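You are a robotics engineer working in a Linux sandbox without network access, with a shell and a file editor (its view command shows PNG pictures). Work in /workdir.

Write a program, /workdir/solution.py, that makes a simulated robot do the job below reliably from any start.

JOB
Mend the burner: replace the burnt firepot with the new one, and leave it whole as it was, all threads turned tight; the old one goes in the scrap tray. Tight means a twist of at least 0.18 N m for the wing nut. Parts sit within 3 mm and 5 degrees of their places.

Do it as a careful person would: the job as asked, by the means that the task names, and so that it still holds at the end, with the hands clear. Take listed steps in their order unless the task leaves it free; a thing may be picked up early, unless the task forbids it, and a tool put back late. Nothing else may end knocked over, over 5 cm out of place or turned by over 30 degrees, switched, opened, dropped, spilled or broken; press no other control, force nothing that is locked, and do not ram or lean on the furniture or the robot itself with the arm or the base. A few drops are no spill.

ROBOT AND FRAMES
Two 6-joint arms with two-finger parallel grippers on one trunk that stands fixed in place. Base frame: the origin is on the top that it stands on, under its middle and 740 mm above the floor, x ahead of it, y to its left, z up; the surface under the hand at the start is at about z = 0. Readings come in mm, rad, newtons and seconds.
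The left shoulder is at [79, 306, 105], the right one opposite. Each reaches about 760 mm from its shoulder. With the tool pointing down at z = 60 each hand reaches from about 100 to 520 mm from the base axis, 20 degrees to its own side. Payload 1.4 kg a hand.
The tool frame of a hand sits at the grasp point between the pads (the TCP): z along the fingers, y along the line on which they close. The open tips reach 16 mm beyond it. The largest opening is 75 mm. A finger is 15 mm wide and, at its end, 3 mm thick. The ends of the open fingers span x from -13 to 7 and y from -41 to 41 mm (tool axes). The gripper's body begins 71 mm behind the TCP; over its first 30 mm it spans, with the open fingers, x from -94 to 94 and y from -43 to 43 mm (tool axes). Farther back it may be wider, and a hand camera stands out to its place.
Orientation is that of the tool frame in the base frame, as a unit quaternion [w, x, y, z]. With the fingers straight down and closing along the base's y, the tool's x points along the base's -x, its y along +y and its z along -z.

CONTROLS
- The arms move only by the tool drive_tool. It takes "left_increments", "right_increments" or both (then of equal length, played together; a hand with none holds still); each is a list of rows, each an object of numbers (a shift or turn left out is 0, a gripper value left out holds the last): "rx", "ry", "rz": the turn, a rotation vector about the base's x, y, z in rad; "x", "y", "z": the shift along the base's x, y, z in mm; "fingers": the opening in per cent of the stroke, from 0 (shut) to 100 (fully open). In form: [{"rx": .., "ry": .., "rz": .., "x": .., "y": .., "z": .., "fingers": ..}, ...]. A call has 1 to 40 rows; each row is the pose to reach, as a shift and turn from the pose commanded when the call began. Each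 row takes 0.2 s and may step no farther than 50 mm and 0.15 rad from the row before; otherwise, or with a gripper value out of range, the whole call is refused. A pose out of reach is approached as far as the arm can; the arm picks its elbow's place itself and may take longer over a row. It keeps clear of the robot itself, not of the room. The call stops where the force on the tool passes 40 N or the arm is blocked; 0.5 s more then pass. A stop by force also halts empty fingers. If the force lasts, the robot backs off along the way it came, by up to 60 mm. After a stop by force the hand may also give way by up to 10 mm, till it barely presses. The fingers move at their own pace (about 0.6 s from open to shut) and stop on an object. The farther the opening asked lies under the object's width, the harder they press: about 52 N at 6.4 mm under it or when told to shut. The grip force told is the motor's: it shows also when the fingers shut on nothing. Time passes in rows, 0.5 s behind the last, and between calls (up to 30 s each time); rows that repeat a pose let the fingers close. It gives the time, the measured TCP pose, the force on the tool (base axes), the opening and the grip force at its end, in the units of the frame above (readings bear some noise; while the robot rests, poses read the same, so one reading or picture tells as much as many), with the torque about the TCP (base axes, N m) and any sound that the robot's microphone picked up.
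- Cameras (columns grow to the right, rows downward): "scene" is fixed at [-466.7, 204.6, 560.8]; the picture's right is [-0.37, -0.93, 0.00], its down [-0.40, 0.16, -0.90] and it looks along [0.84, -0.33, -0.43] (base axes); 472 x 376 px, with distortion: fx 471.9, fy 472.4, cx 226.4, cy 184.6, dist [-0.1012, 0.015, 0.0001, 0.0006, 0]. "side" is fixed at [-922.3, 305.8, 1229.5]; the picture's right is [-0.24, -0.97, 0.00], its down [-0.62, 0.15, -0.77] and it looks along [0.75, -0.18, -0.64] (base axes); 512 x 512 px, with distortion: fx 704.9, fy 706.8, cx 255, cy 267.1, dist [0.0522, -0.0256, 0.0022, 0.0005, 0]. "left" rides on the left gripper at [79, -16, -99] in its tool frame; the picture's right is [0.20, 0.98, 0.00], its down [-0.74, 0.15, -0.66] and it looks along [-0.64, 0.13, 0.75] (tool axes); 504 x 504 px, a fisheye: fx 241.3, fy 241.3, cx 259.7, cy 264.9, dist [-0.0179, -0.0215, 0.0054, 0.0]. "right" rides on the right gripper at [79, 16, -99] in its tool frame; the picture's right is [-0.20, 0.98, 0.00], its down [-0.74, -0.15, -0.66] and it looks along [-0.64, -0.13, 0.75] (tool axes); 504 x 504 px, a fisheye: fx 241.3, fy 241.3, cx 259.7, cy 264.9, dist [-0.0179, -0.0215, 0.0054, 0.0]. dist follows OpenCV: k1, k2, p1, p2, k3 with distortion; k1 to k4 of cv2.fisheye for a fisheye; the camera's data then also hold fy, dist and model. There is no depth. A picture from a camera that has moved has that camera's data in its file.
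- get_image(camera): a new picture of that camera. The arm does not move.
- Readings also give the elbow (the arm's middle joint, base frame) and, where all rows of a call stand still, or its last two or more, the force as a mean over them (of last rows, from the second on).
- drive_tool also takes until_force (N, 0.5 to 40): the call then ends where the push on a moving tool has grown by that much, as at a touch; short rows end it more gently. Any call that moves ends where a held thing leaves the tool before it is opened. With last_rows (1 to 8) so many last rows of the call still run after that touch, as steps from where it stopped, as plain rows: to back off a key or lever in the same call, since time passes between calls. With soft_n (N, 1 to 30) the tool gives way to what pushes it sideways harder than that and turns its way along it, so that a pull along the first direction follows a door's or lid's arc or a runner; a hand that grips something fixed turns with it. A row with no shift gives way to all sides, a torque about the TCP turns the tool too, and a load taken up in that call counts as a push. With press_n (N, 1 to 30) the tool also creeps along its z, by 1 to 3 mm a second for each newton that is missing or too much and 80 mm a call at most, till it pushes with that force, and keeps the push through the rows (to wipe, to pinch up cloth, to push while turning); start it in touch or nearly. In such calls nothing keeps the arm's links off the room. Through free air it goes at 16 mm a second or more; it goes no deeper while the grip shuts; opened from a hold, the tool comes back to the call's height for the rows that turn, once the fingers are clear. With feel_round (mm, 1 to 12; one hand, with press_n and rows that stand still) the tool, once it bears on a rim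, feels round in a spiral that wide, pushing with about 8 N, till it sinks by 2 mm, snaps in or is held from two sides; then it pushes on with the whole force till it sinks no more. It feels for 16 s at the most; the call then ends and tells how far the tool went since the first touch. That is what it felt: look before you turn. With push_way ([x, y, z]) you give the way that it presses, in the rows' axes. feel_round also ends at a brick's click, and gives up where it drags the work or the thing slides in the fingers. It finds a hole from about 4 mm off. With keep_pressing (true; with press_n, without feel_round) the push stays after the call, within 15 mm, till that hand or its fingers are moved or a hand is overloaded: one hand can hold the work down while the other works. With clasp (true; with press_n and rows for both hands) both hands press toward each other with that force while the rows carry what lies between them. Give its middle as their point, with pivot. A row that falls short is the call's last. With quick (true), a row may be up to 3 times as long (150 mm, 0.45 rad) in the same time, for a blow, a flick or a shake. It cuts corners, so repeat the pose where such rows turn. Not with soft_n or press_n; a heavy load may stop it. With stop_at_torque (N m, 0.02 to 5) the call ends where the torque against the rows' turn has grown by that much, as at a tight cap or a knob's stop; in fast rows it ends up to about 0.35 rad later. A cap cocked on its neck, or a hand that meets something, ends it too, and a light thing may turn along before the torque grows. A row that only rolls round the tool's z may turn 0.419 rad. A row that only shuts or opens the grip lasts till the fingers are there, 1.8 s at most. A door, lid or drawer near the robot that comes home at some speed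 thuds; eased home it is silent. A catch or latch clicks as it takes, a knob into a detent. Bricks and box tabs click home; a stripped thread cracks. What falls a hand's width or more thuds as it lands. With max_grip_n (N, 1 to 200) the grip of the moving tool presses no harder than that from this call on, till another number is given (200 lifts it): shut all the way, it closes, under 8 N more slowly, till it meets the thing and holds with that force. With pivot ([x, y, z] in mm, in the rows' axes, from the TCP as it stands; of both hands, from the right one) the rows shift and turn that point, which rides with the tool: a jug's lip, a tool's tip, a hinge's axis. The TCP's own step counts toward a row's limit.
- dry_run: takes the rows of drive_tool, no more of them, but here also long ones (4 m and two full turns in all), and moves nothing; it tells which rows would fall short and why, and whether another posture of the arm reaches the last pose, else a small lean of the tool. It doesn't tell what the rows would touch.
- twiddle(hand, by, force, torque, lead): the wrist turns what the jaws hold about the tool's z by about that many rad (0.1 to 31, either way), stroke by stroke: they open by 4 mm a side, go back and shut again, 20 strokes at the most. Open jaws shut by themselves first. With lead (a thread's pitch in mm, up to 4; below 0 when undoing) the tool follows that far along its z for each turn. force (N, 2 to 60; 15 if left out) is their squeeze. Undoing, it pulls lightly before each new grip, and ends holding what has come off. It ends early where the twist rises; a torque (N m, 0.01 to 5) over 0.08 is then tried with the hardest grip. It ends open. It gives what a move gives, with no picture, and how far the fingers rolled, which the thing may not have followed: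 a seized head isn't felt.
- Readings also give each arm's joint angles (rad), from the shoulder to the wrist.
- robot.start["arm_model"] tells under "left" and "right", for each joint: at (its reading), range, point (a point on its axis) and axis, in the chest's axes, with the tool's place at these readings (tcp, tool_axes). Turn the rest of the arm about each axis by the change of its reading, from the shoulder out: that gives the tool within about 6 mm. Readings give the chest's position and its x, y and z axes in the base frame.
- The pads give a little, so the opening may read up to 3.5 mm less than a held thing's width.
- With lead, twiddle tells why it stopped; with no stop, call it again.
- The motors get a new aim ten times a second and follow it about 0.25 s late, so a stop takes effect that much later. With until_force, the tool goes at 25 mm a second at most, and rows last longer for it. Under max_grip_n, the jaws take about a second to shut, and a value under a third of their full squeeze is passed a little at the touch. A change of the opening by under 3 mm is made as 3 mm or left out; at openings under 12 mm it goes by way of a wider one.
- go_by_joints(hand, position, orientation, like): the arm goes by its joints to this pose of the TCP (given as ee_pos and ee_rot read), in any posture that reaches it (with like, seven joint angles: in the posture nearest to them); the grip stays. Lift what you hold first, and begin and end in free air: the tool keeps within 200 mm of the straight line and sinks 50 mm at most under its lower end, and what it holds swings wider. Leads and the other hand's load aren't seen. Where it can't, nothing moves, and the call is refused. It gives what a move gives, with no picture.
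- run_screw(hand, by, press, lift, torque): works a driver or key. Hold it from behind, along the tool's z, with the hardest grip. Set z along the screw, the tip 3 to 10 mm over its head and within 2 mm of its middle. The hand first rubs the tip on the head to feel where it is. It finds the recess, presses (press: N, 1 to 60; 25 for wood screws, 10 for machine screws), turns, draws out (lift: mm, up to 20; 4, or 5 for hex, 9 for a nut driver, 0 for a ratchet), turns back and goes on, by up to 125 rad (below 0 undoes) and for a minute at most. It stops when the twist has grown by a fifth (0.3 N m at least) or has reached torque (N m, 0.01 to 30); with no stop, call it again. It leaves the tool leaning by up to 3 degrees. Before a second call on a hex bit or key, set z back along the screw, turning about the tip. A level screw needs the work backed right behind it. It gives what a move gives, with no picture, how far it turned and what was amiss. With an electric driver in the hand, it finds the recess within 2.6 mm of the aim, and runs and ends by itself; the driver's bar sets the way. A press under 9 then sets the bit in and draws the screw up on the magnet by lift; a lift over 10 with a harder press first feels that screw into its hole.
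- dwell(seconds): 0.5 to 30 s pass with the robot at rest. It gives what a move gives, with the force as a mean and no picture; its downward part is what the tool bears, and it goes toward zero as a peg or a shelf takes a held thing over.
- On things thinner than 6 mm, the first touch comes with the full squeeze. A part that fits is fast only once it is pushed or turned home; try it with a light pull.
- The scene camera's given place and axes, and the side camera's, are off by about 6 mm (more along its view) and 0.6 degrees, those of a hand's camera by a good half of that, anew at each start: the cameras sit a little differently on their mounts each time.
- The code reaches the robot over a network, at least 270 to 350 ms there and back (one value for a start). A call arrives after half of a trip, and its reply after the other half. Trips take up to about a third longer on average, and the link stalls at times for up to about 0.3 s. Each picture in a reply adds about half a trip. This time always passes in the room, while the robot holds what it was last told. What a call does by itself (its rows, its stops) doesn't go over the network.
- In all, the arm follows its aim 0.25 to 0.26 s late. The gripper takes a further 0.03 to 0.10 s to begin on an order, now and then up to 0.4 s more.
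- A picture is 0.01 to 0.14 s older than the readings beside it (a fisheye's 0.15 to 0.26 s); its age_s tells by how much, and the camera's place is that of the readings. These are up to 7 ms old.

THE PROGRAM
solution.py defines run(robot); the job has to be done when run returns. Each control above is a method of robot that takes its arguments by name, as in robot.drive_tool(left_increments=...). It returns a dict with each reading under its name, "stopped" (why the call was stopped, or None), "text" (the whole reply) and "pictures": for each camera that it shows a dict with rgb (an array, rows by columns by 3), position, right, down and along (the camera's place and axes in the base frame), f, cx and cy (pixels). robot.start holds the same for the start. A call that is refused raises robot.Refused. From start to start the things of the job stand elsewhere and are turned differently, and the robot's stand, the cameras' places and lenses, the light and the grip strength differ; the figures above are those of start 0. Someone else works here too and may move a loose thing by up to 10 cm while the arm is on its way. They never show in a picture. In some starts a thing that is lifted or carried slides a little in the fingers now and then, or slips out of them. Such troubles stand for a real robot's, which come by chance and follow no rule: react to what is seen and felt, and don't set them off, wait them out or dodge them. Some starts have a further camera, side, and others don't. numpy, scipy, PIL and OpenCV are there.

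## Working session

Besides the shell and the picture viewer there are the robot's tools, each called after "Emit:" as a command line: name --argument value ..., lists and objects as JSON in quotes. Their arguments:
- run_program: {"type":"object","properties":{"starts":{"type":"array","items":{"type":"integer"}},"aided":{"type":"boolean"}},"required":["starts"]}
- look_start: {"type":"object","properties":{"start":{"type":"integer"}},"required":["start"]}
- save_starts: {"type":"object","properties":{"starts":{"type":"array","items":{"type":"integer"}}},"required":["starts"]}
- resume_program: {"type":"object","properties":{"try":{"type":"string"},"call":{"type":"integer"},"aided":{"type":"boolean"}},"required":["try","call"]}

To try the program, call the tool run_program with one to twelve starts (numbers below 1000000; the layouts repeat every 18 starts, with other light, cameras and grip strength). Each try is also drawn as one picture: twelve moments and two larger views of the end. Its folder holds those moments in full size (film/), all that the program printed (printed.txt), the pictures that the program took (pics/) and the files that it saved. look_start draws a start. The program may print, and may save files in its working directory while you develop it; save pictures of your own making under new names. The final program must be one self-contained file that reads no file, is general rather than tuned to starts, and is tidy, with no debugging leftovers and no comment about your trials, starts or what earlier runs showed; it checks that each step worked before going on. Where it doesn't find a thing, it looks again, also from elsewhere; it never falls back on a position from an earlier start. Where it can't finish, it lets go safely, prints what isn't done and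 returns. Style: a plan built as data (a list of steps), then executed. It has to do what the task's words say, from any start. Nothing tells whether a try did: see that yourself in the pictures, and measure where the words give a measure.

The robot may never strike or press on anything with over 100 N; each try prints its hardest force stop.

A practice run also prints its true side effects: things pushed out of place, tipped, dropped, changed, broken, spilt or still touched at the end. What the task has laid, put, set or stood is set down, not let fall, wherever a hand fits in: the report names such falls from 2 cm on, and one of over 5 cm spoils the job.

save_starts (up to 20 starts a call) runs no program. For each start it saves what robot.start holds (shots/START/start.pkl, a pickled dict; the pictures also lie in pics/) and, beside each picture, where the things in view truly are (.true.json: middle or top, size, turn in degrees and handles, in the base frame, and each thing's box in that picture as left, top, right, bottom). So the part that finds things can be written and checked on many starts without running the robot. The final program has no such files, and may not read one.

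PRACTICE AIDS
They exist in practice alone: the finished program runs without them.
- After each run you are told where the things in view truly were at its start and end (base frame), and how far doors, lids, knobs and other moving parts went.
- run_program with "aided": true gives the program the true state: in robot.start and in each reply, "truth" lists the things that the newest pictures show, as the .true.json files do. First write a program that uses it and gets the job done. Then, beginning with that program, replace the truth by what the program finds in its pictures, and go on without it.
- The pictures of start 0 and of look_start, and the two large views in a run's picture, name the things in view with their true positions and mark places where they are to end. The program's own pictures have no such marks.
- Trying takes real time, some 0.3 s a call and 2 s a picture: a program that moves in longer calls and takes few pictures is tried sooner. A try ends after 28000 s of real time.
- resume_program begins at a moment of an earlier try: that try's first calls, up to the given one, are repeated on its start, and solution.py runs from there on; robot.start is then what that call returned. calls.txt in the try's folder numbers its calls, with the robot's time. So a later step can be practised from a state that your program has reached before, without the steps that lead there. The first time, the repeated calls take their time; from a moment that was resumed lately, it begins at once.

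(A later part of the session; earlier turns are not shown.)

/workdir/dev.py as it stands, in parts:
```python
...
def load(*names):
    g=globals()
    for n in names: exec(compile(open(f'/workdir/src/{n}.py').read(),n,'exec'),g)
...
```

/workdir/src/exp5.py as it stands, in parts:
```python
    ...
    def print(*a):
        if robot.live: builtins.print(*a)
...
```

Emit:
run_program --starts '[0,3,5,9,12,16]' --aided true

```text
start 0: the program ran to its end; ended at 647 s after 302 calls; force stops 0; side effects: none; picture: runs/011_start0/film.png
truly, at the start (base frame, mm): burner base middle [250.0, 88.0, 48.0], turned -58.0 degrees; new firepot middle [288.0, -143.0, 30.0], turned 48.0 degrees; baffle bar middle [238.0, 81.0, 92.0], turned -58.0 degrees; wing nut middle [202.0, 138.0, 98.0], turned -58.0 degrees; wing nut middle [273.0, 23.0, 98.0], turned -58.0 degrees; burnt firepot middle [238.0, 81.0, 52.0], turned -58.0 degrees; scrap tray top [455.0, -184.0, 4.0], turned 11.0 degrees; scrap tray middle [455.0, -184.0, 11.0], turned 11.0 degrees; white tile shard middle [163.0, 516.0, 9.0], turned -136.0 degrees; leaflet middle [524.0, 174.0, 133.0], turned -40.0 degrees
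truly, at the end (base frame, mm): burner base middle [257.0, -8.0, 48.0], turned -22.0 degrees; new firepot middle [287.0, -147.0, 30.0], turned 49.0 degrees; baffle bar middle [251.0, -22.0, 92.0], turned -22.0 degrees; wing nut middle [188.0, 4.0, 98.0], turned -22.0 degrees; wing nut middle [314.0, -47.0, 103.0], turned -61.0 degrees; burnt firepot middle [251.0, -21.0, 52.0], turned -22.0 degrees; scrap tray top [455.0, -184.0, 4.0], turned 11.0 degrees; white tile shard middle [163.0, 516.0, 9.0], turned -136.0 degrees; leaflet middle [524.0, 174.0, 133.0], turned -40.0 degrees; scrap tray middle [455.0, -184.0, 11.0], turned 11.0 degrees
done

start 3: the program ran to its end; ended at 963 s after 533 calls; force stops 0; side effects: none; picture: runs/011_start3/film.png
truly, at the start (base frame, mm): burner base middle [313.0, -40.0, 48.0], turned -64.0 degrees; new firepot middle [312.0, -230.0, 30.0], turned 135.0 degrees; baffle bar middle [300.0, -46.0, 92.0], turned -64.0 degrees; wing nut middle [270.0, 15.0, 98.0], turned -64.0 degrees; wing nut middle [330.0, -107.0, 98.0], turned -64.0 degrees; burnt firepot middle [300.0, -46.0, 52.0], turned -64.0 degrees; scrap tray top [467.0, -332.0, 4.0], turned 51.0 degrees; scrap tray middle [467.0, -332.0, 11.0], turned 51.0 degrees; white tile shard middle [127.0, 480.0, 9.0], turned -136.0 degrees; leaflet middle [444.0, 139.0, 133.0], turned -47.0 degrees
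truly, at the end (base frame, mm): burner base middle [302.0, -57.0, 48.0], turned -75.0 degrees; new firepot middle [312.0, -230.0, 30.0], turned 135.0 degrees; baffle bar middle [287.0, -62.0, 92.0], turned -75.0 degrees; wing nut middle [269.0, 4.0, 98.0], turned -75.0 degrees; wing nut middle [203.0, -123.0, 7.0], turned 155.0 degrees; burnt firepot middle [287.0, -61.0, 52.0], turned -74.0 degrees; scrap tray top [467.0, -332.0, 4.0], turned 51.0 degrees; leaflet middle [444.0, 139.0, 133.0], turned -47.0 degrees; white tile shard middle [127.0, 480.0, 9.0], turned -136.0 degrees; scrap tray middle [467.0, -332.0, 11.0], turned 51.0 degrees
done

start 5: the program ran to its end; ended at 788 s after 416 calls; force stops 0; side effects: none; picture: runs/011_start5/film.png
truly, at the start (base frame, mm): burner base middle [392.0, -94.0, 48.0], turned -32.0 degrees; new firepot middle [204.0, 65.0, 30.0], turned 14.0 degrees; baffle bar middle [385.0, -107.0, 92.0], turned -32.0 degrees; wing nut middle [327.0, -71.0, 98.0], turned -32.0 degrees; wing nut middle [442.0, -143.0, 98.0], turned -32.0 degrees; burnt firepot middle [385.0, -107.0, 52.0], turned -32.0 degrees; scrap tray top [454.0, -355.0, 4.0], turned 51.0 degrees; scrap tray middle [454.0, -355.0, 11.0], turned 51.0 degrees; leaflet middle [530.0, 124.0, 133.0], turned -48.0 degrees; white tile shard middle [127.0, 480.0, 9.0], turned -136.0 degrees
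truly, at the end (base frame, mm): burner base middle [391.0, -127.0, 48.0], turned -48.0 degrees; new firepot middle [204.0, 65.0, 30.0], turned 14.0 degrees; baffle bar middle [381.0, -137.0, 92.0], turned -48.0 degrees; wing nut middle [335.0, -86.0, 98.0], turned -48.0 degrees; wing nut middle [425.0, -188.0, 98.0], turned 40.0 degrees; burnt firepot middle [379.0, -137.0, 52.0], turned -48.0 degrees; scrap tray top [454.0, -355.0, 4.0], turned 51.0 degrees; scrap tray middle [454.0, -355.0, 11.0], turned 51.0 degrees; white tile shard middle [127.0, 480.0, 9.0], turned -136.0 degrees; leaflet middle [530.0, 124.0, 133.0], turned -48.0 degrees
done

start 9: the program ran to its end; ended at 662 s after 338 calls; force stops 0; side effects: none; picture: runs/011_start9/film.png
truly, at the start (base frame, mm): burner base middle [268.0, -122.0, 48.0], turned -96.0 degrees; new firepot middle [499.0, -327.0, 30.0], turned 51.0 degrees; baffle bar middle [253.0, -120.0, 92.0], turned -96.0 degrees; wing nut middle [260.0, -52.0, 98.0], turned -96.0 degrees; wing nut middle [246.0, -188.0, 98.0], turned -96.0 degrees; burnt firepot middle [253.0, -120.0, 52.0], turned -96.0 degrees; scrap tray top [300.0, -335.0, 4.0], turned -76.0 degrees; scrap tray middle [300.0, -335.0, 11.0], turned -76.0 degrees; white tile shard middle [680.0, 250.0, 9.0], turned 179.0 degrees; leaflet middle [709.0, -159.0, 133.0], turned -96.0 degrees
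truly, at the end (base frame, mm): burner base middle [268.0, -123.0, 48.0], turned -96.0 degrees; new firepot middle [499.0, -327.0, 30.0], turned 51.0 degrees; baffle bar middle [253.0, -121.0, 92.0], turned -96.0 degrees; wing nut middle [261.0, -54.0, 98.0], turned -96.0 degrees; wing nut middle [246.0, -189.0, 98.0], turned -165.0 degrees; burnt firepot middle [253.0, -121.0, 52.0], turned -97.0 degrees; scrap tray top [300.0, -335.0, 4.0], turned -76.0 degrees; scrap tray middle [300.0, -335.0, 11.0], turned -76.0 degrees
done

start 12: the program ran to its end; ended at 886 s after 489 calls; force stops 0; side effects: none; picture: runs/011_start12/film.png
truly, at the start (base frame, mm): burner base middle [304.0, -141.0, 48.0], turned -79.0 degrees; new firepot middle [226.0, -433.0, 30.0], turned -127.0 degrees; baffle bar middle [289.0, -144.0, 92.0], turned -79.0 degrees; wing nut middle [276.0, -77.0, 98.0], turned -79.0 degrees; wing nut middle [303.0, -211.0, 98.0], turned -79.0 degrees; burnt firepot middle [289.0, -144.0, 52.0], turned -79.0 degrees; scrap tray top [477.0, -562.0, 4.0], turned -16.0 degrees; leaflet middle [650.0, -256.0, 133.0], turned -79.0 degrees; scrap tray middle [477.0, -562.0, 11.0], turned -16.0 degrees; white tile shard middle [680.0, 250.0, 9.0], turned 179.0 degrees
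truly, at the end (base frame, mm): burner base middle [323.0, -158.0, 48.0], turned -107.0 degrees; new firepot middle [226.0, -433.0, 30.0], turned -127.0 degrees; baffle bar middle [309.0, -154.0, 92.0], turned -107.0 degrees; wing nut middle [329.0, -89.0, 98.0], turned -107.0 degrees; wing nut middle [289.0, -219.0, 98.0], turned -76.0 degrees; burnt firepot middle [309.0, -154.0, 52.0], turned -107.0 degrees; scrap tray top [477.0, -562.0, 4.0], turned -16.0 degrees; scrap tray middle [477.0, -562.0, 11.0], turned -16.0 degrees; leaflet middle [650.0, -256.0, 133.0], turned -79.0 degrees
done

start 16: the program ran to its end; ended at 636 s after 317 calls; force stops 0; side effects: none; picture: runs/011_start16/film.png
truly, at the start (base frame, mm): burner base middle [324.0, -146.0, 48.0], turned -81.0 degrees; new firepot middle [352.0, -353.0, 30.0], turned -116.0 degrees; baffle bar middle [309.0, -148.0, 92.0], turned -81.0 degrees; wing nut middle [299.0, -81.0, 98.0], turned -81.0 degrees; wing nut middle [320.0, -215.0, 98.0], turned -81.0 degrees; burnt firepot middle [309.0, -148.0, 52.0], turned -81.0 degrees; scrap tray top [338.0, -577.0, 4.0], turned 23.0 degrees; leaflet middle [698.0, -225.0, 133.0], turned -92.0 degrees; white tile shard middle [680.0, 250.0, 9.0], turned 179.0 degrees; scrap tray middle [338.0, -577.0, 11.0], turned 23.0 degrees
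truly, at the end (base frame, mm): burner base middle [324.0, -147.0, 48.0], turned -81.0 degrees; new firepot middle [352.0, -353.0, 30.0], turned -116.0 degrees; baffle bar middle [310.0, -150.0, 92.0], turned -81.0 degrees; wing nut middle [299.0, -83.0, 98.0], turned -81.0 degrees; wing nut middle [320.0, -217.0, 98.0], turned 69.0 degrees; burnt firepot middle [310.0, -149.0, 52.0], turned -81.0 degrees; scrap tray top [338.0, -577.0, 4.0], turned 23.0 degrees; scrap tray middle [338.0, -577.0, 11.0], turned 23.0 degrees
done
```

```bash
cd /workdir; for s in 3 9; do echo == $s; sed -n '/stroke 12/,/limit/p' runs/011_start$s/notes.txt | grep -v ' see \| up ' | cut -c1-260 | sed 's/  */ /g; s/None//g'; done
```

```text
== 3
54 155.8 stroke 12 2171 rise 0.4  [ 68.5 -0.7 111.7] -169.5 F [-2.2 -3.1 -7.6] Tz -0.08 gap 13.4 []
58 166.0 stroke 13 2351 rise 8.5  [ 67.2 0.9 120.3] -169.0 F [-0.6 0. -1.7] Tz -0.01 gap 13.2 []
60  wing nut [331.0, -106.0, 117.0] 111.0 0 [106.0, 128.0] est [ 327.2 -106.8 108. ] 125.5
64  held wing nut [330.0, -108.0, 110.0] 111.0 0 [99.0, 121.0] est [ 325.3 -109. 99.4] 125.6
69  held wing nut [330.0, -108.0, 108.0] 111.0 0 [96.0, 119.0] est [ 326. -108.4 97. ] 125.7
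69  RES over press 0.0 [-0.2 -0.1 97. ] F [2.1 1.8 1.4] gap 13.2  ([330.0, -108.0, 108.0], 111.0, 0, [96.0, 119.0])
71  held wing nut [330.0, -107.0, 104.0] 111.0 0 [93.0, 115.0] est [ 325.8 -108.1 93.5] 125.7
71  RES pressed [-0.5 -0.2 93.5] F [2.7 3.1 4.2] gap 13.2  ([330.0, -107.0, 104.0], 111.0, 0, [93.0, 115.0])
72  held wing nut [330.0, -107.0, 104.0] 111.0 0 [93.0, 115.0] est [ 325.8 -108.1 93.5] 125.7
72  RES after [-0.5 -0.2 93.5] F [2.7 3.1 4.2] gap 13.2  ([330.0, -107.0, 104.0], 111.0, 0, [93.0, 115.0])
75  held wing nut [331.0, -107.0, 110.0] 111.0 0 [99.0, 121.0] est [ 326.3 -108.2 99.7] 125.8
79  held wing nut [330.0, -108.0, 107.0] 111.0 0 [96.0, 118.0] est [ 326.2 -108.5 96.4] 125.8
79  RES over feel 0.0 [ 0. 0.1 96.4] F [1.6 2.6 1.8] gap 13.2  ([330.0, -108.0, 107.0], 111.0, 0, [96.0, 118.0])
80 205.9 ['the right tool went since the first touch: [0.1, -0.2, -0.2]']
81  held wing nut [330.0, -107.0, 104.0] 112.0 0 [93.0, 115.0] est [ 325.8 -108.2 93.3] 126.5
81  RES after [-0.4 -0. 93.3] F [-3.3 0.7 5.1] gap 13.2  ([330.0, -107.0, 104.0], 112.0, 0, [93.0, 115.0])
87  held wing nut [334.0, -108.0, 109.0] 111.0 1 [98.0, 121.0] est [ 329.5 -108.8 98.8] 125.6
92  held wing nut [332.0, -109.0, 106.0] 111.0 1 [95.0, 118.0] est [ 327.4 -110.1 95.9] 125.6
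92  RES over spiral 0.0 [ 1.8 0.7 95.9] F [3.2 3.1 1.9] gap 13.3  ([332.0, -109.0, 106.0], 111.0, 1, [95.0, 118.0])
94  held wing nut [332.0, -109.0, 106.0] 111.0 1 [95.0, 118.0] est [ 327.6 -110.1 95.9] 125.6
94  RES pressed [ 1.9 0.8 95.9] F [1.6 2.6 6.9] gap 13.3  ([332.0, -109.0, 106.0], 111.0, 1, [95.0, 118.0])
96  held wing nut [332.0, -109.0, 107.0] 111.0 1 [95.0, 118.0] est [ 328.3 -109.8 95.7] 125.4
96  RES after [ 1.9 1.7 95.7] F [-1.5 -1.5 0.9] gap 13.3  ([332.0, -109.0, 107.0], 111.0, 1, [95.0, 118.0])
102  held wing nut [332.0, -110.0, 109.0] 111.0 1 [98.0, 120.0] est [ 327.3 -110.6 98.1] 125.5
107  held wing nut [331.0, -110.0, 106.0] 111.0 1 [95.0, 118.0] est [ 326.9 -110.9 95.7] 125.8
107  RES over press 1.5 [ 2.5 -0. 95.7] F [ 0.6 -1.5 0.8] gap 13.3  ([331.0, -110.0, 106.0], 111.0, 1, [95.0, 118.0])
109  held wing nut [332.0, -109.0, 106.0] 111.0 1 [95.0, 118.0] est [ 327.9 -110.4 95.6] 125.4
109  RES pressed [ 2.5 1. 95.6] F [1.4 1.7 6.2] gap 13.2  ([332.0, -109.0, 106.0], 111.0, 1, [95.0, 118.0])
110  held wing nut [332.0, -109.0, 106.0] 111.0 1 [95.0, 118.0] est [ 327.9 -110.4 95.7] 125.4
110  RES after [ 2.5 1. 95.7] F [1.4 1.7 6.2] gap 13.2  ([332.0, -109.0, 106.0], 111.0, 1, [95.0, 118.0])
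115  held wing nut [329.0, -107.0, 109.0] 110.0 0 [98.0, 121.0] est [ 325.1 -107.5 98.8] 125.3
117  held wing nut [330.0, -106.0, 108.0] 111.0 1 [97.0, 119.0] est [ 325.9 -106.8 97.5] 125.9
117  RES over feel 1.5 [-1.6 0.6 97.5] F [1.8 0.8 1.7] gap 13.2  ([330.0, -106.0, 108.0], 111.0, 1, [97.0, 119.0])
118 271.0 ['the right tool went since the first touch: [0.1, -0.2, -0.2]']
119  held wing nut [330.0, -108.0, 104.0] 112.0 0 [93.0, 115.0] est [ 325.8 -108.4 93.1] 126.6
119  RES after [-0.3 -0. 93.1] F [-3.7 -0.9 6.5] gap 13.2  ([330.0, -108.0, 104.0], 112.0, 0, [93.0, 115.0])
125  held wing nut [330.0, -107.0, 108.0] 110.0 0 [97.0, 119.0] est [ 326.2 -107.3 97.1] 125.2
130  held wing nut [330.0, -107.0, 106.0] 111.0 0 [95.0, 117.0] est [ 325.5 -108.1 95.3] 125.6
130  RES over spiral 1.5 [-0.5 -0.1 95.3] F [ 0.9 -0.4 0.4] gap 13.3  ([330.0, -107.0, 106.0], 111.0, 0, [95.0, 117.0])
132  held wing nut [330.0, -108.0, 104.0] 111.0 0 [93.0, 115.0] est [ 325.5 -108.1 93.2] 125.6
132  RES pressed [-0.3 -0.1 93.2] F [2. 1.7 4.5] gap 13.2  ([330.0, -108.0, 104.0], 111.0, 0, [93.0, 115.0])
134  held wing nut [330.0, -108.0, 104.0] 111.0 0 [93.0, 115.0] est [ 325.6 -108.1 93.2] 125.9
134  RES after [-0.2 0. 93.2] F [-2. -1.9 0.5] gap 13.3  ([330.0, -108.0, 104.0], 111.0, 0, [93.0, 115.0])
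140  held wing nut [332.0, -110.0, 110.0] 111.0 0 [98.0, 121.0] est [ 327.1 -110.6 98.9] 125.4
142  held wing nut [332.0, -110.0, 108.0] 111.0 0 [97.0, 119.0] est [ 327.2 -110.6 97.3] 125.7
142  RES over press 3.0 [ 2.6 0.6 97.3] F [0.9 2. 1.5] gap 13.3  ([332.0, -110.0, 108.0], 111.0, 0, [97.0, 119.0])
144  held wing nut [331.0, -111.0, 106.0] 111.0 1 [95.0, 118.0] est [ 326.6 -111.1 95.4] 125.7
144  RES pressed [ 3. -0.2 95.4] F [0.5 0.4 4.9] gap 13.3  ([331.0, -111.0, 106.0], 111.0, 1, [95.0, 118.0])
145  held wing nut [331.0, -111.0, 106.0] 111.0 1 [95.0, 118.0] est [ 326.7 -111.2 95.4] 125.7
145  RES after [ 3.1 -0.1 95.4] F [0.5 0.4 4.9] gap 13.3  ([331.0, -111.0, 106.0], 111.0, 1, [95.0, 118.0])
150  held wing nut [327.0, -106.0, 110.0] 111.0 0 [99.0, 121.0] est [ 322.9 -106.1 99.1] 125.8
153  held wing nut [328.0, -106.0, 109.0] 111.0 0 [98.0, 120.0] est [ 323.3 -106.1 97.8] 125.8
153  RES over feel 3.0 [-3.1 -1.2 97.8] F [-1.3 -1.8 -3.1] gap 13.3  ([328.0, -106.0, 109.0], 111.0, 0, [98.0, 120.0])
154 334.4 ['the right tool went since the first touch: [0.6, -0.5, 0.2]']
155  held wing nut [330.0, -104.0, 107.0] 110.0 3 [95.0, 118.0] est [ 326.7 -104.5 95.5] 124.8
155  RES after [-3. 2.4 95.5] F [-1.8 -1.8 7.4] gap 13.2  ([330.0, -104.0, 107.0], 110.0, 3, [95.0, 118.0])
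161  held wing nut [327.0, -113.0, 106.0] 111.0 1 [95.0, 118.0] est [ 322. -112. 95.6] 125.7
166  held wing nut [325.0, -111.0, 106.0] 111.0 1 [95.0, 118.0] est [ 320. -110.3 96.1] 125.9
166  RES over spiral 3.0 [-0.5 -5.9 96.1] F [0.7 1.7 0.9] gap 13.2  ([325.0, -111.0, 106.0], 111.0, 1, [95.0, 118.0])
168  held wing nut [325.0, -111.0, 106.0] 111.0 2 [95.0, 118.0] est [ 320.1 -110.2 95.6] 125.9
168  RES pressed [-0.6 -5.9 95.6] F [1.5 1.9 7.7] gap 13.2  ([325.0, -111.0, 106.0], 111.0, 2, [95.0, 118.0])
170  held wing nut [326.0, -111.0, 106.0] 111.0 1 [95.0, 118.0] est [ 320.6 -110.8 95.7] 126.0
170  RES after [ 0.1 -5.6 95.7] F [-2. 1.3 6.6] gap 13.2  ([326.0, -111.0, 106.0], 111.0, 1, [95.0, 118.0])
176  held wing nut [332.0, -109.0, 107.0] 110.0 2 [96.0, 119.0] est [ 326.5 -108. 96.9] 125.5
181  held wing nut [332.0, -109.0, 107.0] 110.0 1 [96.0, 119.0] est [ 327.1 -108.7 96.4] 125.6
181  RES over feel 2.0 [ 0.7 1.1 96.4] F [-3.2 -3.3 -3.3] gap 13.2  ([332.0, -109.0, 107.0], 110.0, 1, [96.0, 119.0])
182 389.4 ['the right tool went since the first touch: [0.6, -0.6, 0.2]']
183  held wing nut [335.0, -108.0, 107.0] 110.0 3 [95.0, 118.0] est [ 330.4 -107.1 95.6] 125.4
183  RES after [ 0.7 4.6 95.6] F [-0.6 -1.7 5.6] gap 13.2  ([335.0, -108.0, 107.0], 110.0, 3, [95.0, 118.0])
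189  held wing nut [328.0, -114.0, 107.0] 111.0 2 [96.0, 119.0] est [ 322.2 -113.6 96.7] 126.0
194  held wing nut [329.0, -114.0, 106.0] 111.0 1 [95.0, 118.0] est [ 324.1 -113.5 95.7] 125.9
194  RES over feel 4.0 [ 4. -3.9 95.7] F [1.2 2.6 2.5] gap 13.2  ([329.0, -114.0, 106.0], 111.0, 1, [95.0, 118.0])
195 420.2 ['the right tool went since the first touch: [0.5, -0.5, -0.1]']
196  held wing nut [330.0, -115.0, 106.0] 109.0 2 [95.0, 118.0] est [ 325.5 -113.5 95.2] 124.5
196  RES after [ 4.7 -2.7 95.2] F [ 0. -1.1 6.3] gap 13.2  ([330.0, -115.0, 106.0], 109.0, 2, [95.0, 118.0])
202  held wing nut [327.0, -109.0, 106.0] 111.0 2 [95.0, 118.0] est [ 321.8 -108.2 95.8] 125.9
207  held wing nut [329.0, -108.0, 106.0] 111.0 1 [94.0, 117.0] est [ 324.4 -106.5 95. ] 126.1
207  RES over spiral 1.0 [-2.2 -1. 95. ] F [-1.7 -0.8 -1.7] gap 13.2  ([329.0, -108.0, 106.0], 111.0, 1, [94.0, 117.0])
209  held wing nut [329.0, -108.0, 104.0] 111.0 0 [93.0, 115.0] est [ 324.6 -106.4 93.5] 125.8
209  RES pressed [-2.1 -0.7 93.5] F [0.5 0.3 4.5] gap 13.2  ([329.0, -108.0, 104.0], 111.0, 0, [93.0, 115.0])
211  held wing nut [329.0, -108.0, 104.0] 111.0 0 [93.0, 115.0] est [ 324.7 -106.5 93.3] 126.3
211  RES after [-2.2 -0.6 93.3] F [-3.1 -3.4 1.6] gap 13.2  ([329.0, -108.0, 104.0], 111.0, 0, [93.0, 115.0])
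212 446.2 limit 0.5
== 9
49 144.4 stroke 12 2199 rise 7.3  [ 67.8 -0.2 118.7] -141.1 F [-0.3 -1.2 -2.5] Tz 0.03 gap 13.3 []
51  wing nut [246.0, -188.0, 116.0] -73.0 0 [105.0, 127.0] est [ 242.5 -187.4 105.7] 121.6
54  held wing nut [246.0, -189.0, 110.0] -73.0 0 [99.0, 121.0] est [ 242.7 -189.4 99.5] 121.9
59  held wing nut [246.0, -187.0, 108.0] -74.0 0 [97.0, 119.0] est [ 242.1 -187.6 97.1] 121.6
59  RES over press 0.0 [-0.4 -0.1 97.1] F [-0.3 -0.4 0.4] gap 13.3  ([246.0, -187.0, 108.0], -74.0, 0, [97.0, 119.0])
61  held wing nut [246.0, -188.0, 104.0] -74.0 0 [93.0, 115.0] est [ 242.4 -188. 93.4] 121.6
61  RES pressed [-0.1 0.3 93.4] F [0.8 2.6 5.7] gap 13.3  ([246.0, -188.0, 104.0], -74.0, 0, [93.0, 115.0])
62  held wing nut [246.0, -188.0, 104.0] -74.0 0 [93.0, 115.0] est [ 242.4 -187.9 93.4] 121.6
62  RES after [-0.1 0.3 93.4] F [0.8 2.6 5.7] gap 13.3  ([246.0, -188.0, 104.0], -74.0, 0, [93.0, 115.0])
66  held wing nut [246.0, -188.0, 111.0] -74.0 1 [100.0, 122.0] est [ 242.5 -188.1 100.1] 121.5
70  held wing nut [246.0, -188.0, 109.0] -74.0 1 [98.0, 120.0] est [ 242.3 -188.2 98. ] 121.4
70  RES over feel 0.0 [ 0.2 0.4 98. ] F [-0.9 -0.2 -1. ] gap 13.3  ([246.0, -188.0, 109.0], -74.0, 1, [98.0, 120.0])
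71 183.2 ['the right tool went since the first touch: [0.1, -0.5, -0.4]']
72  held wing nut [246.0, -188.0, 104.0] -75.0 0 [93.0, 115.0] est [ 242.7 -187.9 93.2] 120.5
72  RES after [-0.1 0.6 93.2] F [-2.2 -1. 5.8] gap 13.4  ([246.0, -188.0, 104.0], -75.0, 0, [93.0, 115.0])
78  held wing nut [246.0, -188.0, 111.0] -74.0 1 [100.0, 123.0] est [ 242.2 -187.6 100.7] 121.5
83  held wing nut [245.0, -187.0, 108.0] -74.0 2 [97.0, 120.0] est [ 242.1 -187.4 97.7] 121.5
83  RES over spiral 0.0 [-0.6 -0.2 97.7] F [ 1. 1.2 -1.6] gap 13.4  ([245.0, -187.0, 108.0], -74.0, 2, [97.0, 120.0])
85  held wing nut [246.0, -188.0, 104.0] -73.0 0 [93.0, 115.0] est [ 242.6 -188.2 93.4] 121.8
85  RES pressed [ 0.1 0.6 93.4] F [1.4 2.6 5.7] gap 13.3  ([246.0, -188.0, 104.0], -73.0, 0, [93.0, 115.0])
87  held wing nut [246.0, -188.0, 104.0] -73.0 0 [93.0, 115.0] est [ 242.6 -188.1 93.4] 122.1
87  RES after [ 0.1 0.7 93.4] F [ 0.5 -2. 0.8] gap 13.3  ([246.0, -188.0, 104.0], -73.0, 0, [93.0, 115.0])
91  held wing nut [247.0, -188.0, 110.0] -74.0 0 [99.0, 121.0] est [ 243.6 -187.9 99.7] 121.5
93  held wing nut [247.0, -188.0, 108.0] -74.0 0 [97.0, 119.0] est [ 243. -188.8 97.5] 121.7
93  RES over press 1.5 [ 0.4 1.2 97.5] F [1. 2.5 0.7] gap 13.3  ([247.0, -188.0, 108.0], -74.0, 0, [97.0, 119.0])
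95  held wing nut [246.0, -188.0, 104.0] -74.0 0 [93.0, 115.0] est [ 242.3 -188. 94.2] 121.5
95  RES pressed [-0.4 0.3 94.2] F [2.6 2.9 7.1] gap 13.3  ([246.0, -188.0, 104.0], -74.0, 0, [93.0, 115.0])
96  held wing nut [246.0, -188.0, 104.0] -74.0 0 [93.0, 115.0] est [ 242.3 -188. 94.2] 121.5
96  RES after [-0.4 0.3 94.2] F [2.6 2.9 7.1] gap 13.3  ([246.0, -188.0, 104.0], -74.0, 0, [93.0, 115.0])
99  held wing nut [245.0, -188.0, 109.0] -74.0 1 [98.0, 121.0] est [ 241.4 -187.3 99.5] 121.3
101  held wing nut [245.0, -188.0, 108.0] -73.0 1 [96.0, 119.0] est [ 241. -187.7 97.5] 122.0
101  RES over feel 1.5 [-0.5 -1.2 97.5] F [1.1 0.9 2. ] gap 13.3  ([245.0, -188.0, 108.0], -73.0, 1, [96.0, 119.0])
102 239.1 ['the right tool went since the first touch: [0.1, -0.4, -0.5]']
103  held wing nut [246.0, -188.0, 104.0] -74.0 0 [93.0, 115.0] est [ 242.7 -188.2 93.5] 121.4
103  RES after [ 0. 0.8 93.5] F [-0.7 1.5 9. ] gap 13.3  ([246.0, -188.0, 104.0], -74.0, 0, [93.0, 115.0])
109  held wing nut [242.0, -186.0, 111.0] -74.0 1 [99.0, 122.0] est [ 239. -185.9 100.5] 122.1
112  held wing nut [243.0, -188.0, 107.0] -74.0 0 [96.0, 118.0] est [ 239.9 -187.9 96.6] 121.5
112  RES over spiral 1.5 [ 0. -2. 96.6] F [ 0.4 1.1 -0.9] gap 13.3  ([243.0, -188.0, 107.0], -74.0, 0, [96.0, 118.0])
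114  held wing nut [245.0, -188.0, 104.0] -74.0 0 [93.0, 115.0] est [ 242.3 -188.6 94. ] 121.8
114  RES pressed [ 0.5 0.8 94. ] F [2.2 2.5 6.4] gap 13.3  ([245.0, -188.0, 104.0], -74.0, 0, [93.0, 115.0])
116  held wing nut [245.0, -188.0, 104.0] -74.0 0 [93.0, 115.0] est [ 242.3 -188.6 93.8] 121.3
116  RES after [ 0.6 0.9 93.8] F [-0.5 -1.3 0.8] gap 13.3  ([245.0, -188.0, 104.0], -74.0, 0, [93.0, 115.0])
121  held wing nut [246.0, -189.0, 110.0] -74.0 1 [99.0, 122.0] est [ 242.8 -189.9 100.1] 121.6
126  held wing nut [246.0, -190.0, 108.0] -74.0 1 [96.0, 119.0] est [ 243.1 -190.3 98. ] 121.4
126  RES over press 3.0 [ 1.9 2. 98. ] F [0.7 0.2 1.7] gap 13.3  ([246.0, -190.0, 108.0], -74.0, 1, [96.0, 119.0])
128  held wing nut [245.0, -188.0, 105.0] -74.0 4 [93.0, 118.0] est [ 241.3 -187.9 95.1] 121.6
128  RES pressed [-0.7 -0.2 95.1] F [0.1 1.1 8.4] gap 13.3  ([245.0, -188.0, 105.0], -74.0, 4, [93.0, 118.0])
129  held wing nut [245.0, -188.0, 105.0] -74.0 4 [93.0, 118.0] est [ 241.3 -187.9 95.1] 121.6
129  RES after [-0.8 -0.2 95.1] F [0.1 1.1 8.4] gap 13.3  ([245.0, -188.0, 105.0], -74.0, 4, [93.0, 118.0])
133  held wing nut [243.0, -188.0, 110.0] -74.0 5 [97.0, 123.0] est [ 239.1 -187.8 99.9] 121.5
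138  held wing nut [242.0, -187.0, 108.0] -75.0 5 [95.0, 120.0] est [ 238.5 -186.5 97.7] 121.5
138  RES over feel 3.0 [-1.7 -3.2 97.7] F [ 0.3 0.2 -2.5] gap 13.3  ([242.0, -187.0, 108.0], -75.0, 5, [95.0, 120.0])
139 301.5 ['the right tool went since the first touch: [0.1, -2.4, -1.4]']
140  held wing nut [245.0, -188.0, 104.0] -74.0 0 [93.0, 115.0] est [ 241.2 -187.8 94.4] 120.9
140  RES after [-0.9 -0. 94.4] F [ 3.7 -2.3 6.9] gap 13.4  ([245.0, -188.0, 104.0], -74.0, 0, [93.0, 115.0])
146  held wing nut [231.0, -188.0, 108.0] -74.0 3 [96.0, 120.0] est [ 226.8 -187.3 98.9] 122.0
151  held wing nut [244.0, -191.0, 106.0] -75.0 0 [95.0, 118.0] est [ 239.7 -190.7 96.9] 121.4
151  RES over spiral 3.0 [ 2. -1.4 96.9] F [ 0.7 -1.2 0.5] gap 13.1  ([244.0, -191.0, 106.0], -75.0, 0, [95.0, 118.0])
153  held wing nut [244.0, -191.0, 106.0] -75.0 1 [95.0, 118.0] est [ 239.7 -190.6 96.8] 121.3
153  RES pressed [ 2. -1.3 96.8] F [-0.6 -0.8 7.9] gap 13.1  ([244.0, -191.0, 106.0], -75.0, 1, [95.0, 118.0])
155  held wing nut [244.0, -192.0, 106.0] -75.0 2 [95.0, 118.0] est [ 240.3 -191. 96.8] 121.2
155  RES after [ 2.4 -0.5 96.8] F [-1.6 -1.3 8.1] gap 13.1  ([244.0, -192.0, 106.0], -75.0, 2, [95.0, 118.0])
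161  held wing nut [246.0, -190.0, 108.0] -76.0 2 [96.0, 120.0] est [ 242. -189.1 98.7] 121.7
166  held wing nut [246.0, -189.0, 106.0] -75.0 0 [95.0, 117.0] est [ 241.3 -188.4 97.3] 121.4
166  RES over feel 2.0 [-0.7 0.1 97.3] F [-1.1 -1.7 -2.1] gap 13.1  ([246.0, -189.0, 106.0], -75.0, 0, [95.0, 117.0])
167 354.7 ['the right tool went since the first touch: [-0.2, -0.3, 0.2]']
168  held wing nut [246.0, -189.0, 105.0] -74.0 2 [93.0, 116.0] est [ 241.5 -188.7 95.7] 122.3
168  RES after [-0.5 0.2 95.7] F [-2.2 0.3 7.8] gap 13.1  ([246.0, -189.0, 105.0], -74.0, 2, [93.0, 116.0])
174  held wing nut [246.0, -198.0, 109.0] -75.0 1 [98.0, 120.0] est [ 241.1 -198.4 100.3] 121.7
179  held wing nut [245.0, -196.0, 106.0] -76.0 1 [95.0, 118.0] est [ 240.4 -196.5 97.6] 121.1
179  RES over feel 4.0 [ 7.1 -0.1 97.6] F [1.5 2. 0.2] gap 13.1  ([245.0, -196.0, 106.0], -76.0, 1, [95.0, 118.0])
180 384.8 ['the right tool went since the first touch: [0.3, -0.4, 0.1]']
181  held wing nut [246.0, -196.0, 106.0] -77.0 5 [95.0, 118.0] est [ 242.1 -196.2 97.2] 119.8
181  RES after [ 6.7 1.8 97.2] F [ 2. -1.4 9.1] gap 13.1  ([246.0, -196.0, 106.0], -77.0, 5, [95.0, 118.0])
187  held wing nut [241.0, -192.0, 106.0] -75.0 1 [95.0, 118.0] est [ 236.5 -191.7 97.5] 121.6
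192  held wing nut [241.0, -191.0, 106.0] -75.0 1 [95.0, 118.0] est [ 236.6 -190.5 97.4] 121.8
192  RES over spiral 1.0 [ 1.7 -4.5 97.4] F [-3.5 -1.2 5.6] gap 13.1  ([241.0, -191.0, 106.0], -75.0, 1, [95.0, 118.0])
194  held wing nut [241.0, -191.0, 106.0] -75.0 1 [95.0, 118.0] est [ 236.8 -190.4 97.2] 121.8
194  RES pressed [ 1.6 -4.3 97.2] F [-2.5 2.1 16.4] gap 13.1  ([241.0, -191.0, 106.0], -75.0, 1, [95.0, 118.0])
196  held wing nut [243.0, -191.0, 106.0] -76.0 2 [95.0, 118.0] est [ 238.4 -190.2 97.2] 121.6
196  RES after [ 1.3 -2.8 97.2] F [-2.3 -2.5 13.8] gap 13.1  ([243.0, -191.0, 106.0], -76.0, 2, [95.0, 118.0])
197 410.2 limit 1.2
```

```bash
cd /workdir && cat > u18.py <<'E'
import re,sys
for s in sys.argv[1:]:
    L=open(f'runs/011_start{s}/notes.txt').read().split('limit')[1].split('\n'); print('==',s,'limit',L[0]); o=[]
    for l in L[1:]:
        m=re.search(r'(slow \d+ \d+|stroke \d+|felt|first|pull rise \S+|open) (.*?)\[(.*?)\] (\S+) F \[(.*?)\] Tz (\S+) gap (\S+)',l)
        if m and (not m[1].startswith('slow') or abs(float(m[6]))>.11): o.append('%s: %s F%s T%s g%s'%(m[1],m[4],','.join('%.0f'%float(x) for x in m[5].split()),m[6],m[7]))
        m=re.search(r'wing nut \[(.*?)\] (\S+) (\d+) \[(.*?),',l)
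        if m and 'held' not in l: o.append('<%s z%s>'%(m[2],m[4]))
    print(' | '.join(o)[:2600])
E
python u18.py 9 16 5
```

```text
== 9 limit  1.2
felt: -141.9 F-0,3,10 T-0.34 g13.3 | <-75.0 z93.0> | first: 40.8 F-0,0,11 T0.08 g13.4 | <105.0 z93.0> | pull rise -0.1: 40.6 F-1,-2,-0 T0.02 g13.3 | <106.0 z93.0> | stroke 1: 39.0 F1,4,1 T0.06 g13.4 | stroke 2: 38.9 F3,2,3 T0.04 g13.4 | stroke 3: 39.1 F3,3,3 T0.1 g13.4 | <-75.0 z91.0> | stroke 4: 39.0 F4,2,1 T0.06 g13.4 | stroke 5: 39.6 F3,3,2 T0.06 g13.4 | stroke 6: 39.3 F1,3,1 T0.07 g13.4 | <105.0 z90.0> | stroke 7: 39.4 F3,3,2 T0.08 g13.4 | stroke 8: 39.7 F1,3,0 T0.06 g13.4 | stroke 9: 39.4 F3,3,1 T0.05 g13.4 | <-75.0 z88.0> | slow 12 10: -149.8 F-2,-0,0 T0.17 g13.3 | <-82.0 z87.0> | slow 12 12: -151.8 F-2,0,0 T0.22 g13.3 | <-84.0 z87.0> | slow 12 14: -153.2 F-2,-0,0 T0.23 g13.3 | <-85.0 z87.0> | slow 12 16: -155.2 F-3,-1,-1 T0.27 g13.3 | <-87.0 z87.0> | slow 12 18: -157.3 F-2,1,0 T0.21 g13.3 | <-89.0 z87.0> | slow 12 20: -158.9 F-0,-2,-0 T0.36 g13.3 | <-91.0 z87.0> | slow 12 22: -160.9 F-3,-1,0 T0.32 g13.3 | <-93.0 z87.0> | slow 12 24: -162.8 F-3,-2,0 T0.32 g13.3 | <-94.0 z87.0> | slow 12 26: -164.8 F-2,-2,0 T0.35 g13.4 | <-96.0 z87.0> | slow 12 28: -166.6 F-3,-1,-0 T0.39 g13.4 | <-97.0 z87.0> | slow 12 30: -168.5 F-2,-1,-0 T0.39 g13.4 | <-98.0 z87.0> | slow 12 32: -170.4 F-3,-2,1 T0.33 g13.4 | <-98.0 z87.0> | slow 12 34: -172.9 F-5,-2,0 T0.4 g13.6 | <-98.0 z87.0> | slow 12 36: -175.0 F-2,-2,-0 T0.31 g13.6 | <-99.0 z87.0> | slow 12 38: -177.0 F-4,-1,0 T0.28 g13.8 | <-99.0 z87.0> | slow 12 40: -179.3 F-3,-0,1 T0.22 g13.8 | <-99.0 z87.0> | slow 12 42: 178.6 F-2,0,-0 T0.25 g13.8 | <-99.0 z87.0> | slow 12 44: 176.5 F-2,-2,-0 T0.24 g13.8 | <-99.0 z87.0> | slow 12 46: 174.1 F-3,-2,-0 T0.16 g13.8 | <-99.0 z87.0> | slow 12 48: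 171.9 F-2,-1,-0 T0.12 g13.8 | slow 12 68: 154.1 F-5,-1,1 T0.53 g13.3 | <-105.0 z87.0> | slow 12 70: 152.7 F-3,1,-0 T0.55 g13.3 | <-106.0 z87.0> | slow 12 72: 150.8 F-4,2,0 T0.54 g13.3 | <-108.0 z87.0> | slow 12 74: 148.9 F-4,2,-0 T0.58 g13.3 | <-110.0 z87.0> | slow 12 76: 147.2 F-3,2,0 T0.61 g13.3 | <-112.0 z87.0> | slow 12 78: 145.4 F-4,3,0 T0.67 g13.3 | <-113.0 z87.0> | slow 12 80: 143.5 F-4,2,1 T0.68 g13.3 | <-115.0 z87.0> | slow 12 82: 141.8 F-1,3,0 T0.74 g13.4 | <-117.0 z87.0> | slow 12 84: 140.2 F-3,2,-0 T0.73 g13.4 | <-118.0 z87.0> | slow 12 86: 138.2 F-3,2,1 T0.78 g13.4 | <-120.0 z87.0> | slow 12 88: 136.4 F-3,3,0 T0.82 g13.4 | <-122.0 z87.0> | slow 12 90: 134.8 F-4,2,0 T0.89 g13.4 | <-124.0 z87.0> | slow 12 92: 132.7 F-4,2,0 T0.89 g13.4 | <-125.0 z87.0> | slow 12 94: 131.1 F-4,4,0 T0.95 g13.4 | <-127.0 z87.0> | slow 12 96: 129.4 F-2,2,0 T0.97 g13.6 | <-129.0 z87.0> | slow 12 98: 127.5 F-2,2,0 T0.96 g13.6 | <-130.0 z87.0> | slo
== 16 limit  0.4
felt: -171.0 F-3,0,7 T0.1 g13.3 | <93.0 z93.0> | first: 10.8 F2,0,8 T0.1 g13.3 | <-87.0 z93.0> | pull rise -4.7: 10.2 F-6,-1,-6 T0.02 g13.3 | <-88.0 z93.0> | stroke 1: 10.2 F3,0,3 T0.06 g13.3 | stroke 2: 10.2 F3,2,2 T0.1 g13.0 | stroke 3: 9.9 F4,1,3 T0.08 g13.3 | <92.0 z91.0> | stroke 4: 10.1 F4,1,3 T0.07 g13.3 | stroke 5: 9.9 F4,1,2 T0.02 g13.3 | stroke 6: 9.8 F3,1,2 T0.09 g13.5 | <-88.0 z90.0> | stroke 7: 10.0 F2,1,2 T0.06 g13.3 | stroke 8: 9.8 F6,2,4 T0.04 g13.3 | stroke 9: 9.8 F4,0,3 T0.07 g13.3 | <92.0 z88.0> | slow 11 70: 120.2 F-5,-0,-1 T0.13 g13.3 | slow 11 180: 10.5 F4,2,1 T0.12 g13.3 | slow 12 10: -178.7 F-3,-2,-1 T0.24 g13.3 | <85.0 z87.0> | slow 12 12: 179.5 F-3,-1,0 T0.2 g13.3 | <83.0 z87.0> | slow 12 14: 177.5 F-4,-1,0 T0.25 g13.3 | <81.0 z87.0> | slow 12 16: 176.0 F-4,-1,-0 T0.26 g13.3 | <80.0 z87.0> | slow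 12 18: 173.9 F-3,-2,0 T0.29 g13.3 | <78.0 z87.0> | slow 12 20: 172.1 F-2,-0,0 T0.3 g13.3 | <76.0 z87.0> | slow 12 22: 170.2 F-2,-1,0 T0.34 g13.3 | <75.0 z87.0> | slow 12 24: 168.5 F-2,-1,-0 T0.35 g13.3 | <73.0 z87.0> | slow 12 26: 166.2 F-2,-1,0 T0.39 g13.5 | <72.0 z87.0> | slow 12 28: 164.5 F-3,-1,0 T0.35 g13.5 | <72.0 z87.0> | slow 12 30: 161.9 F-3,-1,-1 T0.36 g13.5 | <72.0 z87.0> | slow 12 32: 159.9 F-3,-1,-0 T0.27 g13.5 | <71.0 z87.0> | slow 12 34: 158.0 F-3,-2,0 T0.26 g13.8 | <71.0 z87.0> | slow 12 36: 155.5 F-3,-2,-0 T0.25 g13.8 | <71.0 z87.0> | slow 12 38: 153.7 F-3,-1,-0 T0.23 g13.8 | <71.0 z87.0> | slow 12 40: 151.3 F-4,-1,-0 T0.2 g13.8 | <71.0 z87.0> | slow 12 42: 149.0 F-3,-0,-0 T0.15 g13.8 | <71.0 z87.0> | slow 12 44: 147.2 F-4,-1,0 T0.18 g13.8 | <71.0 z87.0> | slow 12 46: 144.8 F-4,-2,-1 T0.12 g13.5 | slow 12 56: 135.4 F-4,-2,-0 T0.33 g13.3 | <71.0 z87.0> | slow 12 58: 134.5 F-8,-1,0 T0.28 g13.3 | <70.0 z87.0> | slow 12 60: 133.1 F-4,0,-0 T0.43 g13.3 | <69.0 z87.0> | open: 130.5 F-2,-1,-2 T0.06 g50.2 | <69.0 z87.0>
== 5 limit  0.8
felt: 144.8 F3,4,10 T-0.19 g13.4 | <96.0 z93.0> | first: -34.8 F2,0,7 T0.09 g14.1 | <-87.0 z93.0> | pull rise -4.7: -35.6 F-4,-2,0 T0.04 g14.1 | <-87.0 z93.0> | stroke 1: -35.8 F4,2,2 T0.08 g0.0 | stroke 2: -35.5 F1,-0,-0 T0.03 g0.0 | stroke 3: -35.7 F5,2,2 T0.03 g0.0 | <-176.0 z92.0> | stroke 4: -35.3 F5,2,3 T0.09 g36.3 | stroke 5: -35.2 F6,3,2 T0.07 g36.3 | stroke 6: -35.1 F6,2,2 T0.05 g36.3 | <8.0 z91.0> | stroke 7: -35.3 F5,0,1 T0.1 g36.4 | stroke 8: -35.2 F4,2,1 T0.04 g36.4 | stroke 9: -35.0 F3,1,2 T0.06 g36.4 | <-172.0 z89.0> | slow 11 20: 125.5 F-7,-2,-0 T0.14 g36.5 | slow 11 40: 105.4 F-8,-0,0 T0.12 g36.5 | slow 12 160: -15.2 F1,2,-0 T0.14 g36.5 | <7.0 z88.0> | slow 13 160: -14.5 F8,3,2 T0.17 g36.5 | <-152.0 z87.0> | slow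 13 162: -16.4 F8,1,3 T0.27 g36.5 | <-154.0 z87.0> | slow 13 164: -18.2 F4,0,1 T0.16 g36.5 | <-156.0 z87.0> | slow 13 166: -20.6 F8,2,3 T0.24 g36.5 | <-158.0 z87.0> | slow 13 168: -22.5 F7,2,2 T0.24 g36.5 | <-160.0 z87.0> | slow 13 170: -23.2 F8,1,2 T0.38 g36.5 | <-160.0 z87.0> | slow 13 172: -24.4 F8,2,3 T0.57 g36.7 | <-162.0 z87.0> | slow 13 174: -26.8 F8,1,2 T0.55 g36.8 | <-167.0 z87.0> | slow 13 176: -29.3 F5,0,2 T0.52 g37.0 | <-172.0 z87.0> | slow 13 178: -31.7 F7,0,4 T0.38 g36.5 | <179.0 z87.0> | slow 13 180: -34.0 F6,1,2 T0.28 g36.3 | <173.0 z87.0> | slow 14 100: 45.9 F5,2,2 T0.19 g36.0 | <72.0 z87.0> | slow 14 102: 44.4 F-1,1,1 T0.2 g36.0 | <70.0 z87.0> | slow 14 104: 42.7 F-0,3,0 T0.23 g36.0 | <68.0 z87.0> | slow 14 106: 41.1 F2,1,2 T0.27 g36.0 | <67.0 z87.0> | slow 14 108: 39.2 F1,1,3 T0.27 g36.0 | <65.0 z87.0> | slow 14 110: 37.0 F2,2,3 T0.19 g36.0 | <63.0 z87.0> | slow 14 112: 35.5 F2,1,2 T0.33 g36.0 | <61.0 z87.0> | slow 14 114: 33.3 F6,2,4 T0.36 g36.0 | <59.0 z87.0> | slow 14 116: 31.5 F-2,1,0 T0.43 g36.0 | <57.0 z87.0> | slow 14 118: 30.2 F5,1,5 T0.46 g36.0 | <56.0 z87.0> | slow 14 120: 27.8 F5,2,3 T0.48 g36.0 | <54.0 z87.0> | slow 14 122: 26.0 F5,1,1 T0.46 g36.0 | <52.0 z87.0> | slow 14 124: 24.3 F8,2,2 T0.56 g36.1 | <51.0 z87.0> | slow 14 126: 22.6 F2,2,-1 T0.63 g36.1 | <49.0 z87.0> | slow 14 128: 20.7 F2,3,-1 T0.62 g36.1 | <48.0 z87.0> | slow 14 130: 18.4 F1,1,-1 T0.66 g36.1 | <46.0 z87.0> | slow 14 132: 17.1 F3,1,-0 T0.64 g36.1 | <45.0 z87.0> | slow 14 134: 14.9 F7,4,1 T0.6 g36.1 | <44.0 z87.0> | slow 14 136: 12.6 F0,1,0 T0.73 g36.3 | <43.0 z87.0> | slow 14 138: 10.6 F4,1,1 T0.64 g36.3 | <42.0 z87.0> | slow 14 140: 8.5 F2,1,0 T0.57 g36.4 | <41.0 z87.0> | slow 14 142: 5.4 F5,0,2 T0.51 g36.4 | <41.0 z87.0> | slow 14 144: 3.3 F4,0,2 T0.44 g36.5 | <41.0 z87.0>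 | slow 14 146: 1.5 F5,1,1 T0.46 g36.5 | <40.0 z87.0> | 
```

```bash
cd /workdir && cat > u19.py <<'E'
import pickle,sys,numpy as np
for s in sys.argv[1:]:
    L=pickle.load(open(f'runs/011_start{s}/log.pkl','rb')); notes=open(f'runs/011_start{s}/notes.txt').read().split('\n'); tag={}
    for l in notes:
        w=l.split()
        if len(w)>3 and w[2] not in('see','held','wing'): tag[int(w[0])]=' '.join(w[2:5])
    last=None; print('==',s); o=[]; T=0
    for i,(n,k,r) in enumerate(L):
        b=[t for t in r.get('truth',[]) if t['name']=='burner base']
        h=[x for x in('left','right') if k.get(x+'_increments')]
        if h: T=r[h[0]+'_ft_torque'][2]; Fo=r[h[0]+'_force']; g=r[h[0]+'_finger_gap']
        ex=[l for l in r['text'].split('\n') if not l.startswith(('left','right','chest','t:','the right tool','the left tool'))] if h else []
        if ex: o.append('%d %s'%(i,ex))
        if b:
            c=np.r_[b[0]['centre'][:2],b[0]['yaw']]
            if last is not None and np.abs(c-last).max()>2: o.append('%d %s %s T%.2f F%s g%.0f'%(i,tag.get(i,''),(c-last).astype(int),T,np.round(Fo).astype(int),g)); last=c
            if last is None: last=c
    print(' | '.join(o)[:1100])
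E
python u19.py 0 3 5 9 12 16; grep 'slow' runs/011_start9/notes.txt | tail -n 45 | awk '{printf "%s/%s:%s ",$4,$5,$(NF-3)}'
```

```text
== 0
233  [-10 -10  -7] T-0.07 F[ 1 -1 -1] g55 | 243  [5 0 3] T-0.09 F[ -3 -10   2] g6 | 246  [11 11  7] T0.00 F[-6 -4 -1] g7 | 251 ['stopped in row 5 (left hand): the held thing left the tool; the commanded pose is now the measured one'] | 260 ['stopped in row 7 (left hand): the held thing left the tool; the commanded pose is now the measured one'] | 261  [ 7 -2 -4] T-0.14 F[ 4 -6  5] g55 | 268 stroke 9 None [ 10 -20  -4] T0.04 F[7 0 6] g0 | 269  [-16 -46  33] T-0.45 F[ 1  1 14] g55 | 271  [  2 -23  12] T-0.57 F[-6  6  6] g54 | 295  [-2 -6 -4] T0.06 F[5 4 0] g2 | 296 ['stopped in row 2 (left hand): the held thing left the tool; the commanded pose is now the measured one']
== 3
227  [-11 -17 -10] T-0.03 F[ 5  6 -3] g55 | 249 ['stopped in row 3 (right hand): the held thing left the tool; the commanded pose is now the measured one'] | 253 ['stopped in row 4 (right hand): the held thing left the tool; the commanded pose is now the measured one']
== 5
236  [ -1 -33 -17] T-0.05 F[6 5 1] g55 | 410 ['stopped in row 2 (right hand): the held thing left the tool; the commanded pose is now the measured one']
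== 9

== 12
160  [-3  1 -1] T0.05 F[  3  -4 -19] g14 | 165  [-3  1 -2] T0.07 F[  2  -1 -11] g14 | 169 up None [ [-4  1 -2] T0.01 F[ -2  -4 -24] g14 | 180 ['the right tool [ 3 -1  1] T0.09 F[ 0 -8  6] g14 | 216  [-1  3  0] T0.01 F[  0  -4 -26] g13 | 220 felt None [ [ 1 -3  0] T0.05 F[-3  1  8] g14 | 225  [ 1 -8  1] T-0.09 F[-1  0  1] g55 | 417 slow 14 116 [11 -8 -8] T0.61 F[5 2 2] g15 | 437 slow 14 156 [ 1 -3 -2] T0.94 F[8 0 3] g16 | 445 slow 14 172 [-3 -1 -3] T1.03 F[5 1 3] g16 | 462 slow 15 28 [ 4  0 -5] T0.85 F[-7  0  0] g20 | 465 slow 15 34 [ 5  1 -3] T0.84 F[-5  4  2] g20 | 469 slow 15 42 [ 7  0 -4] T1.05 F[-4  3  0] g20 | 484 ['stopped in row 2 (right hand): the held thing left the tool; the commanded pose is now the measured one']
== 16

12/36:0.31 12/38:0.28 12/40:0.22 12/42:0.25 12/44:0.24 12/46:0.16 12/48:0.12 12/58:0.07 12/68:0.53 12/70:0.55 12/72:0.54 12/74:0.58 12/76:0.61 12/78:0.67 12/80:0.68 12/82:0.74 12/84:0.73 12/86:0.78 12/88:0.82 12/90:0.89 12/92:0.89 12/94:0.95 12/96:0.97 12/98:0.96 12/100:1.04 12/102:0.91 12/104:0.77 12/106:0.75 12/108:0.73 12/110:0.75 12/112:0.81 12/114:0.77 12/116:0.74 12/118:0.78 12/120:0.9 12/122:0.78 12/124:0.76 12/126:0.92 12/128:0.99 12/130:1.02 12/132:1.04 12/134:1.13 12/136:1.2 12/138:1.19 12/140:1.25 
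```

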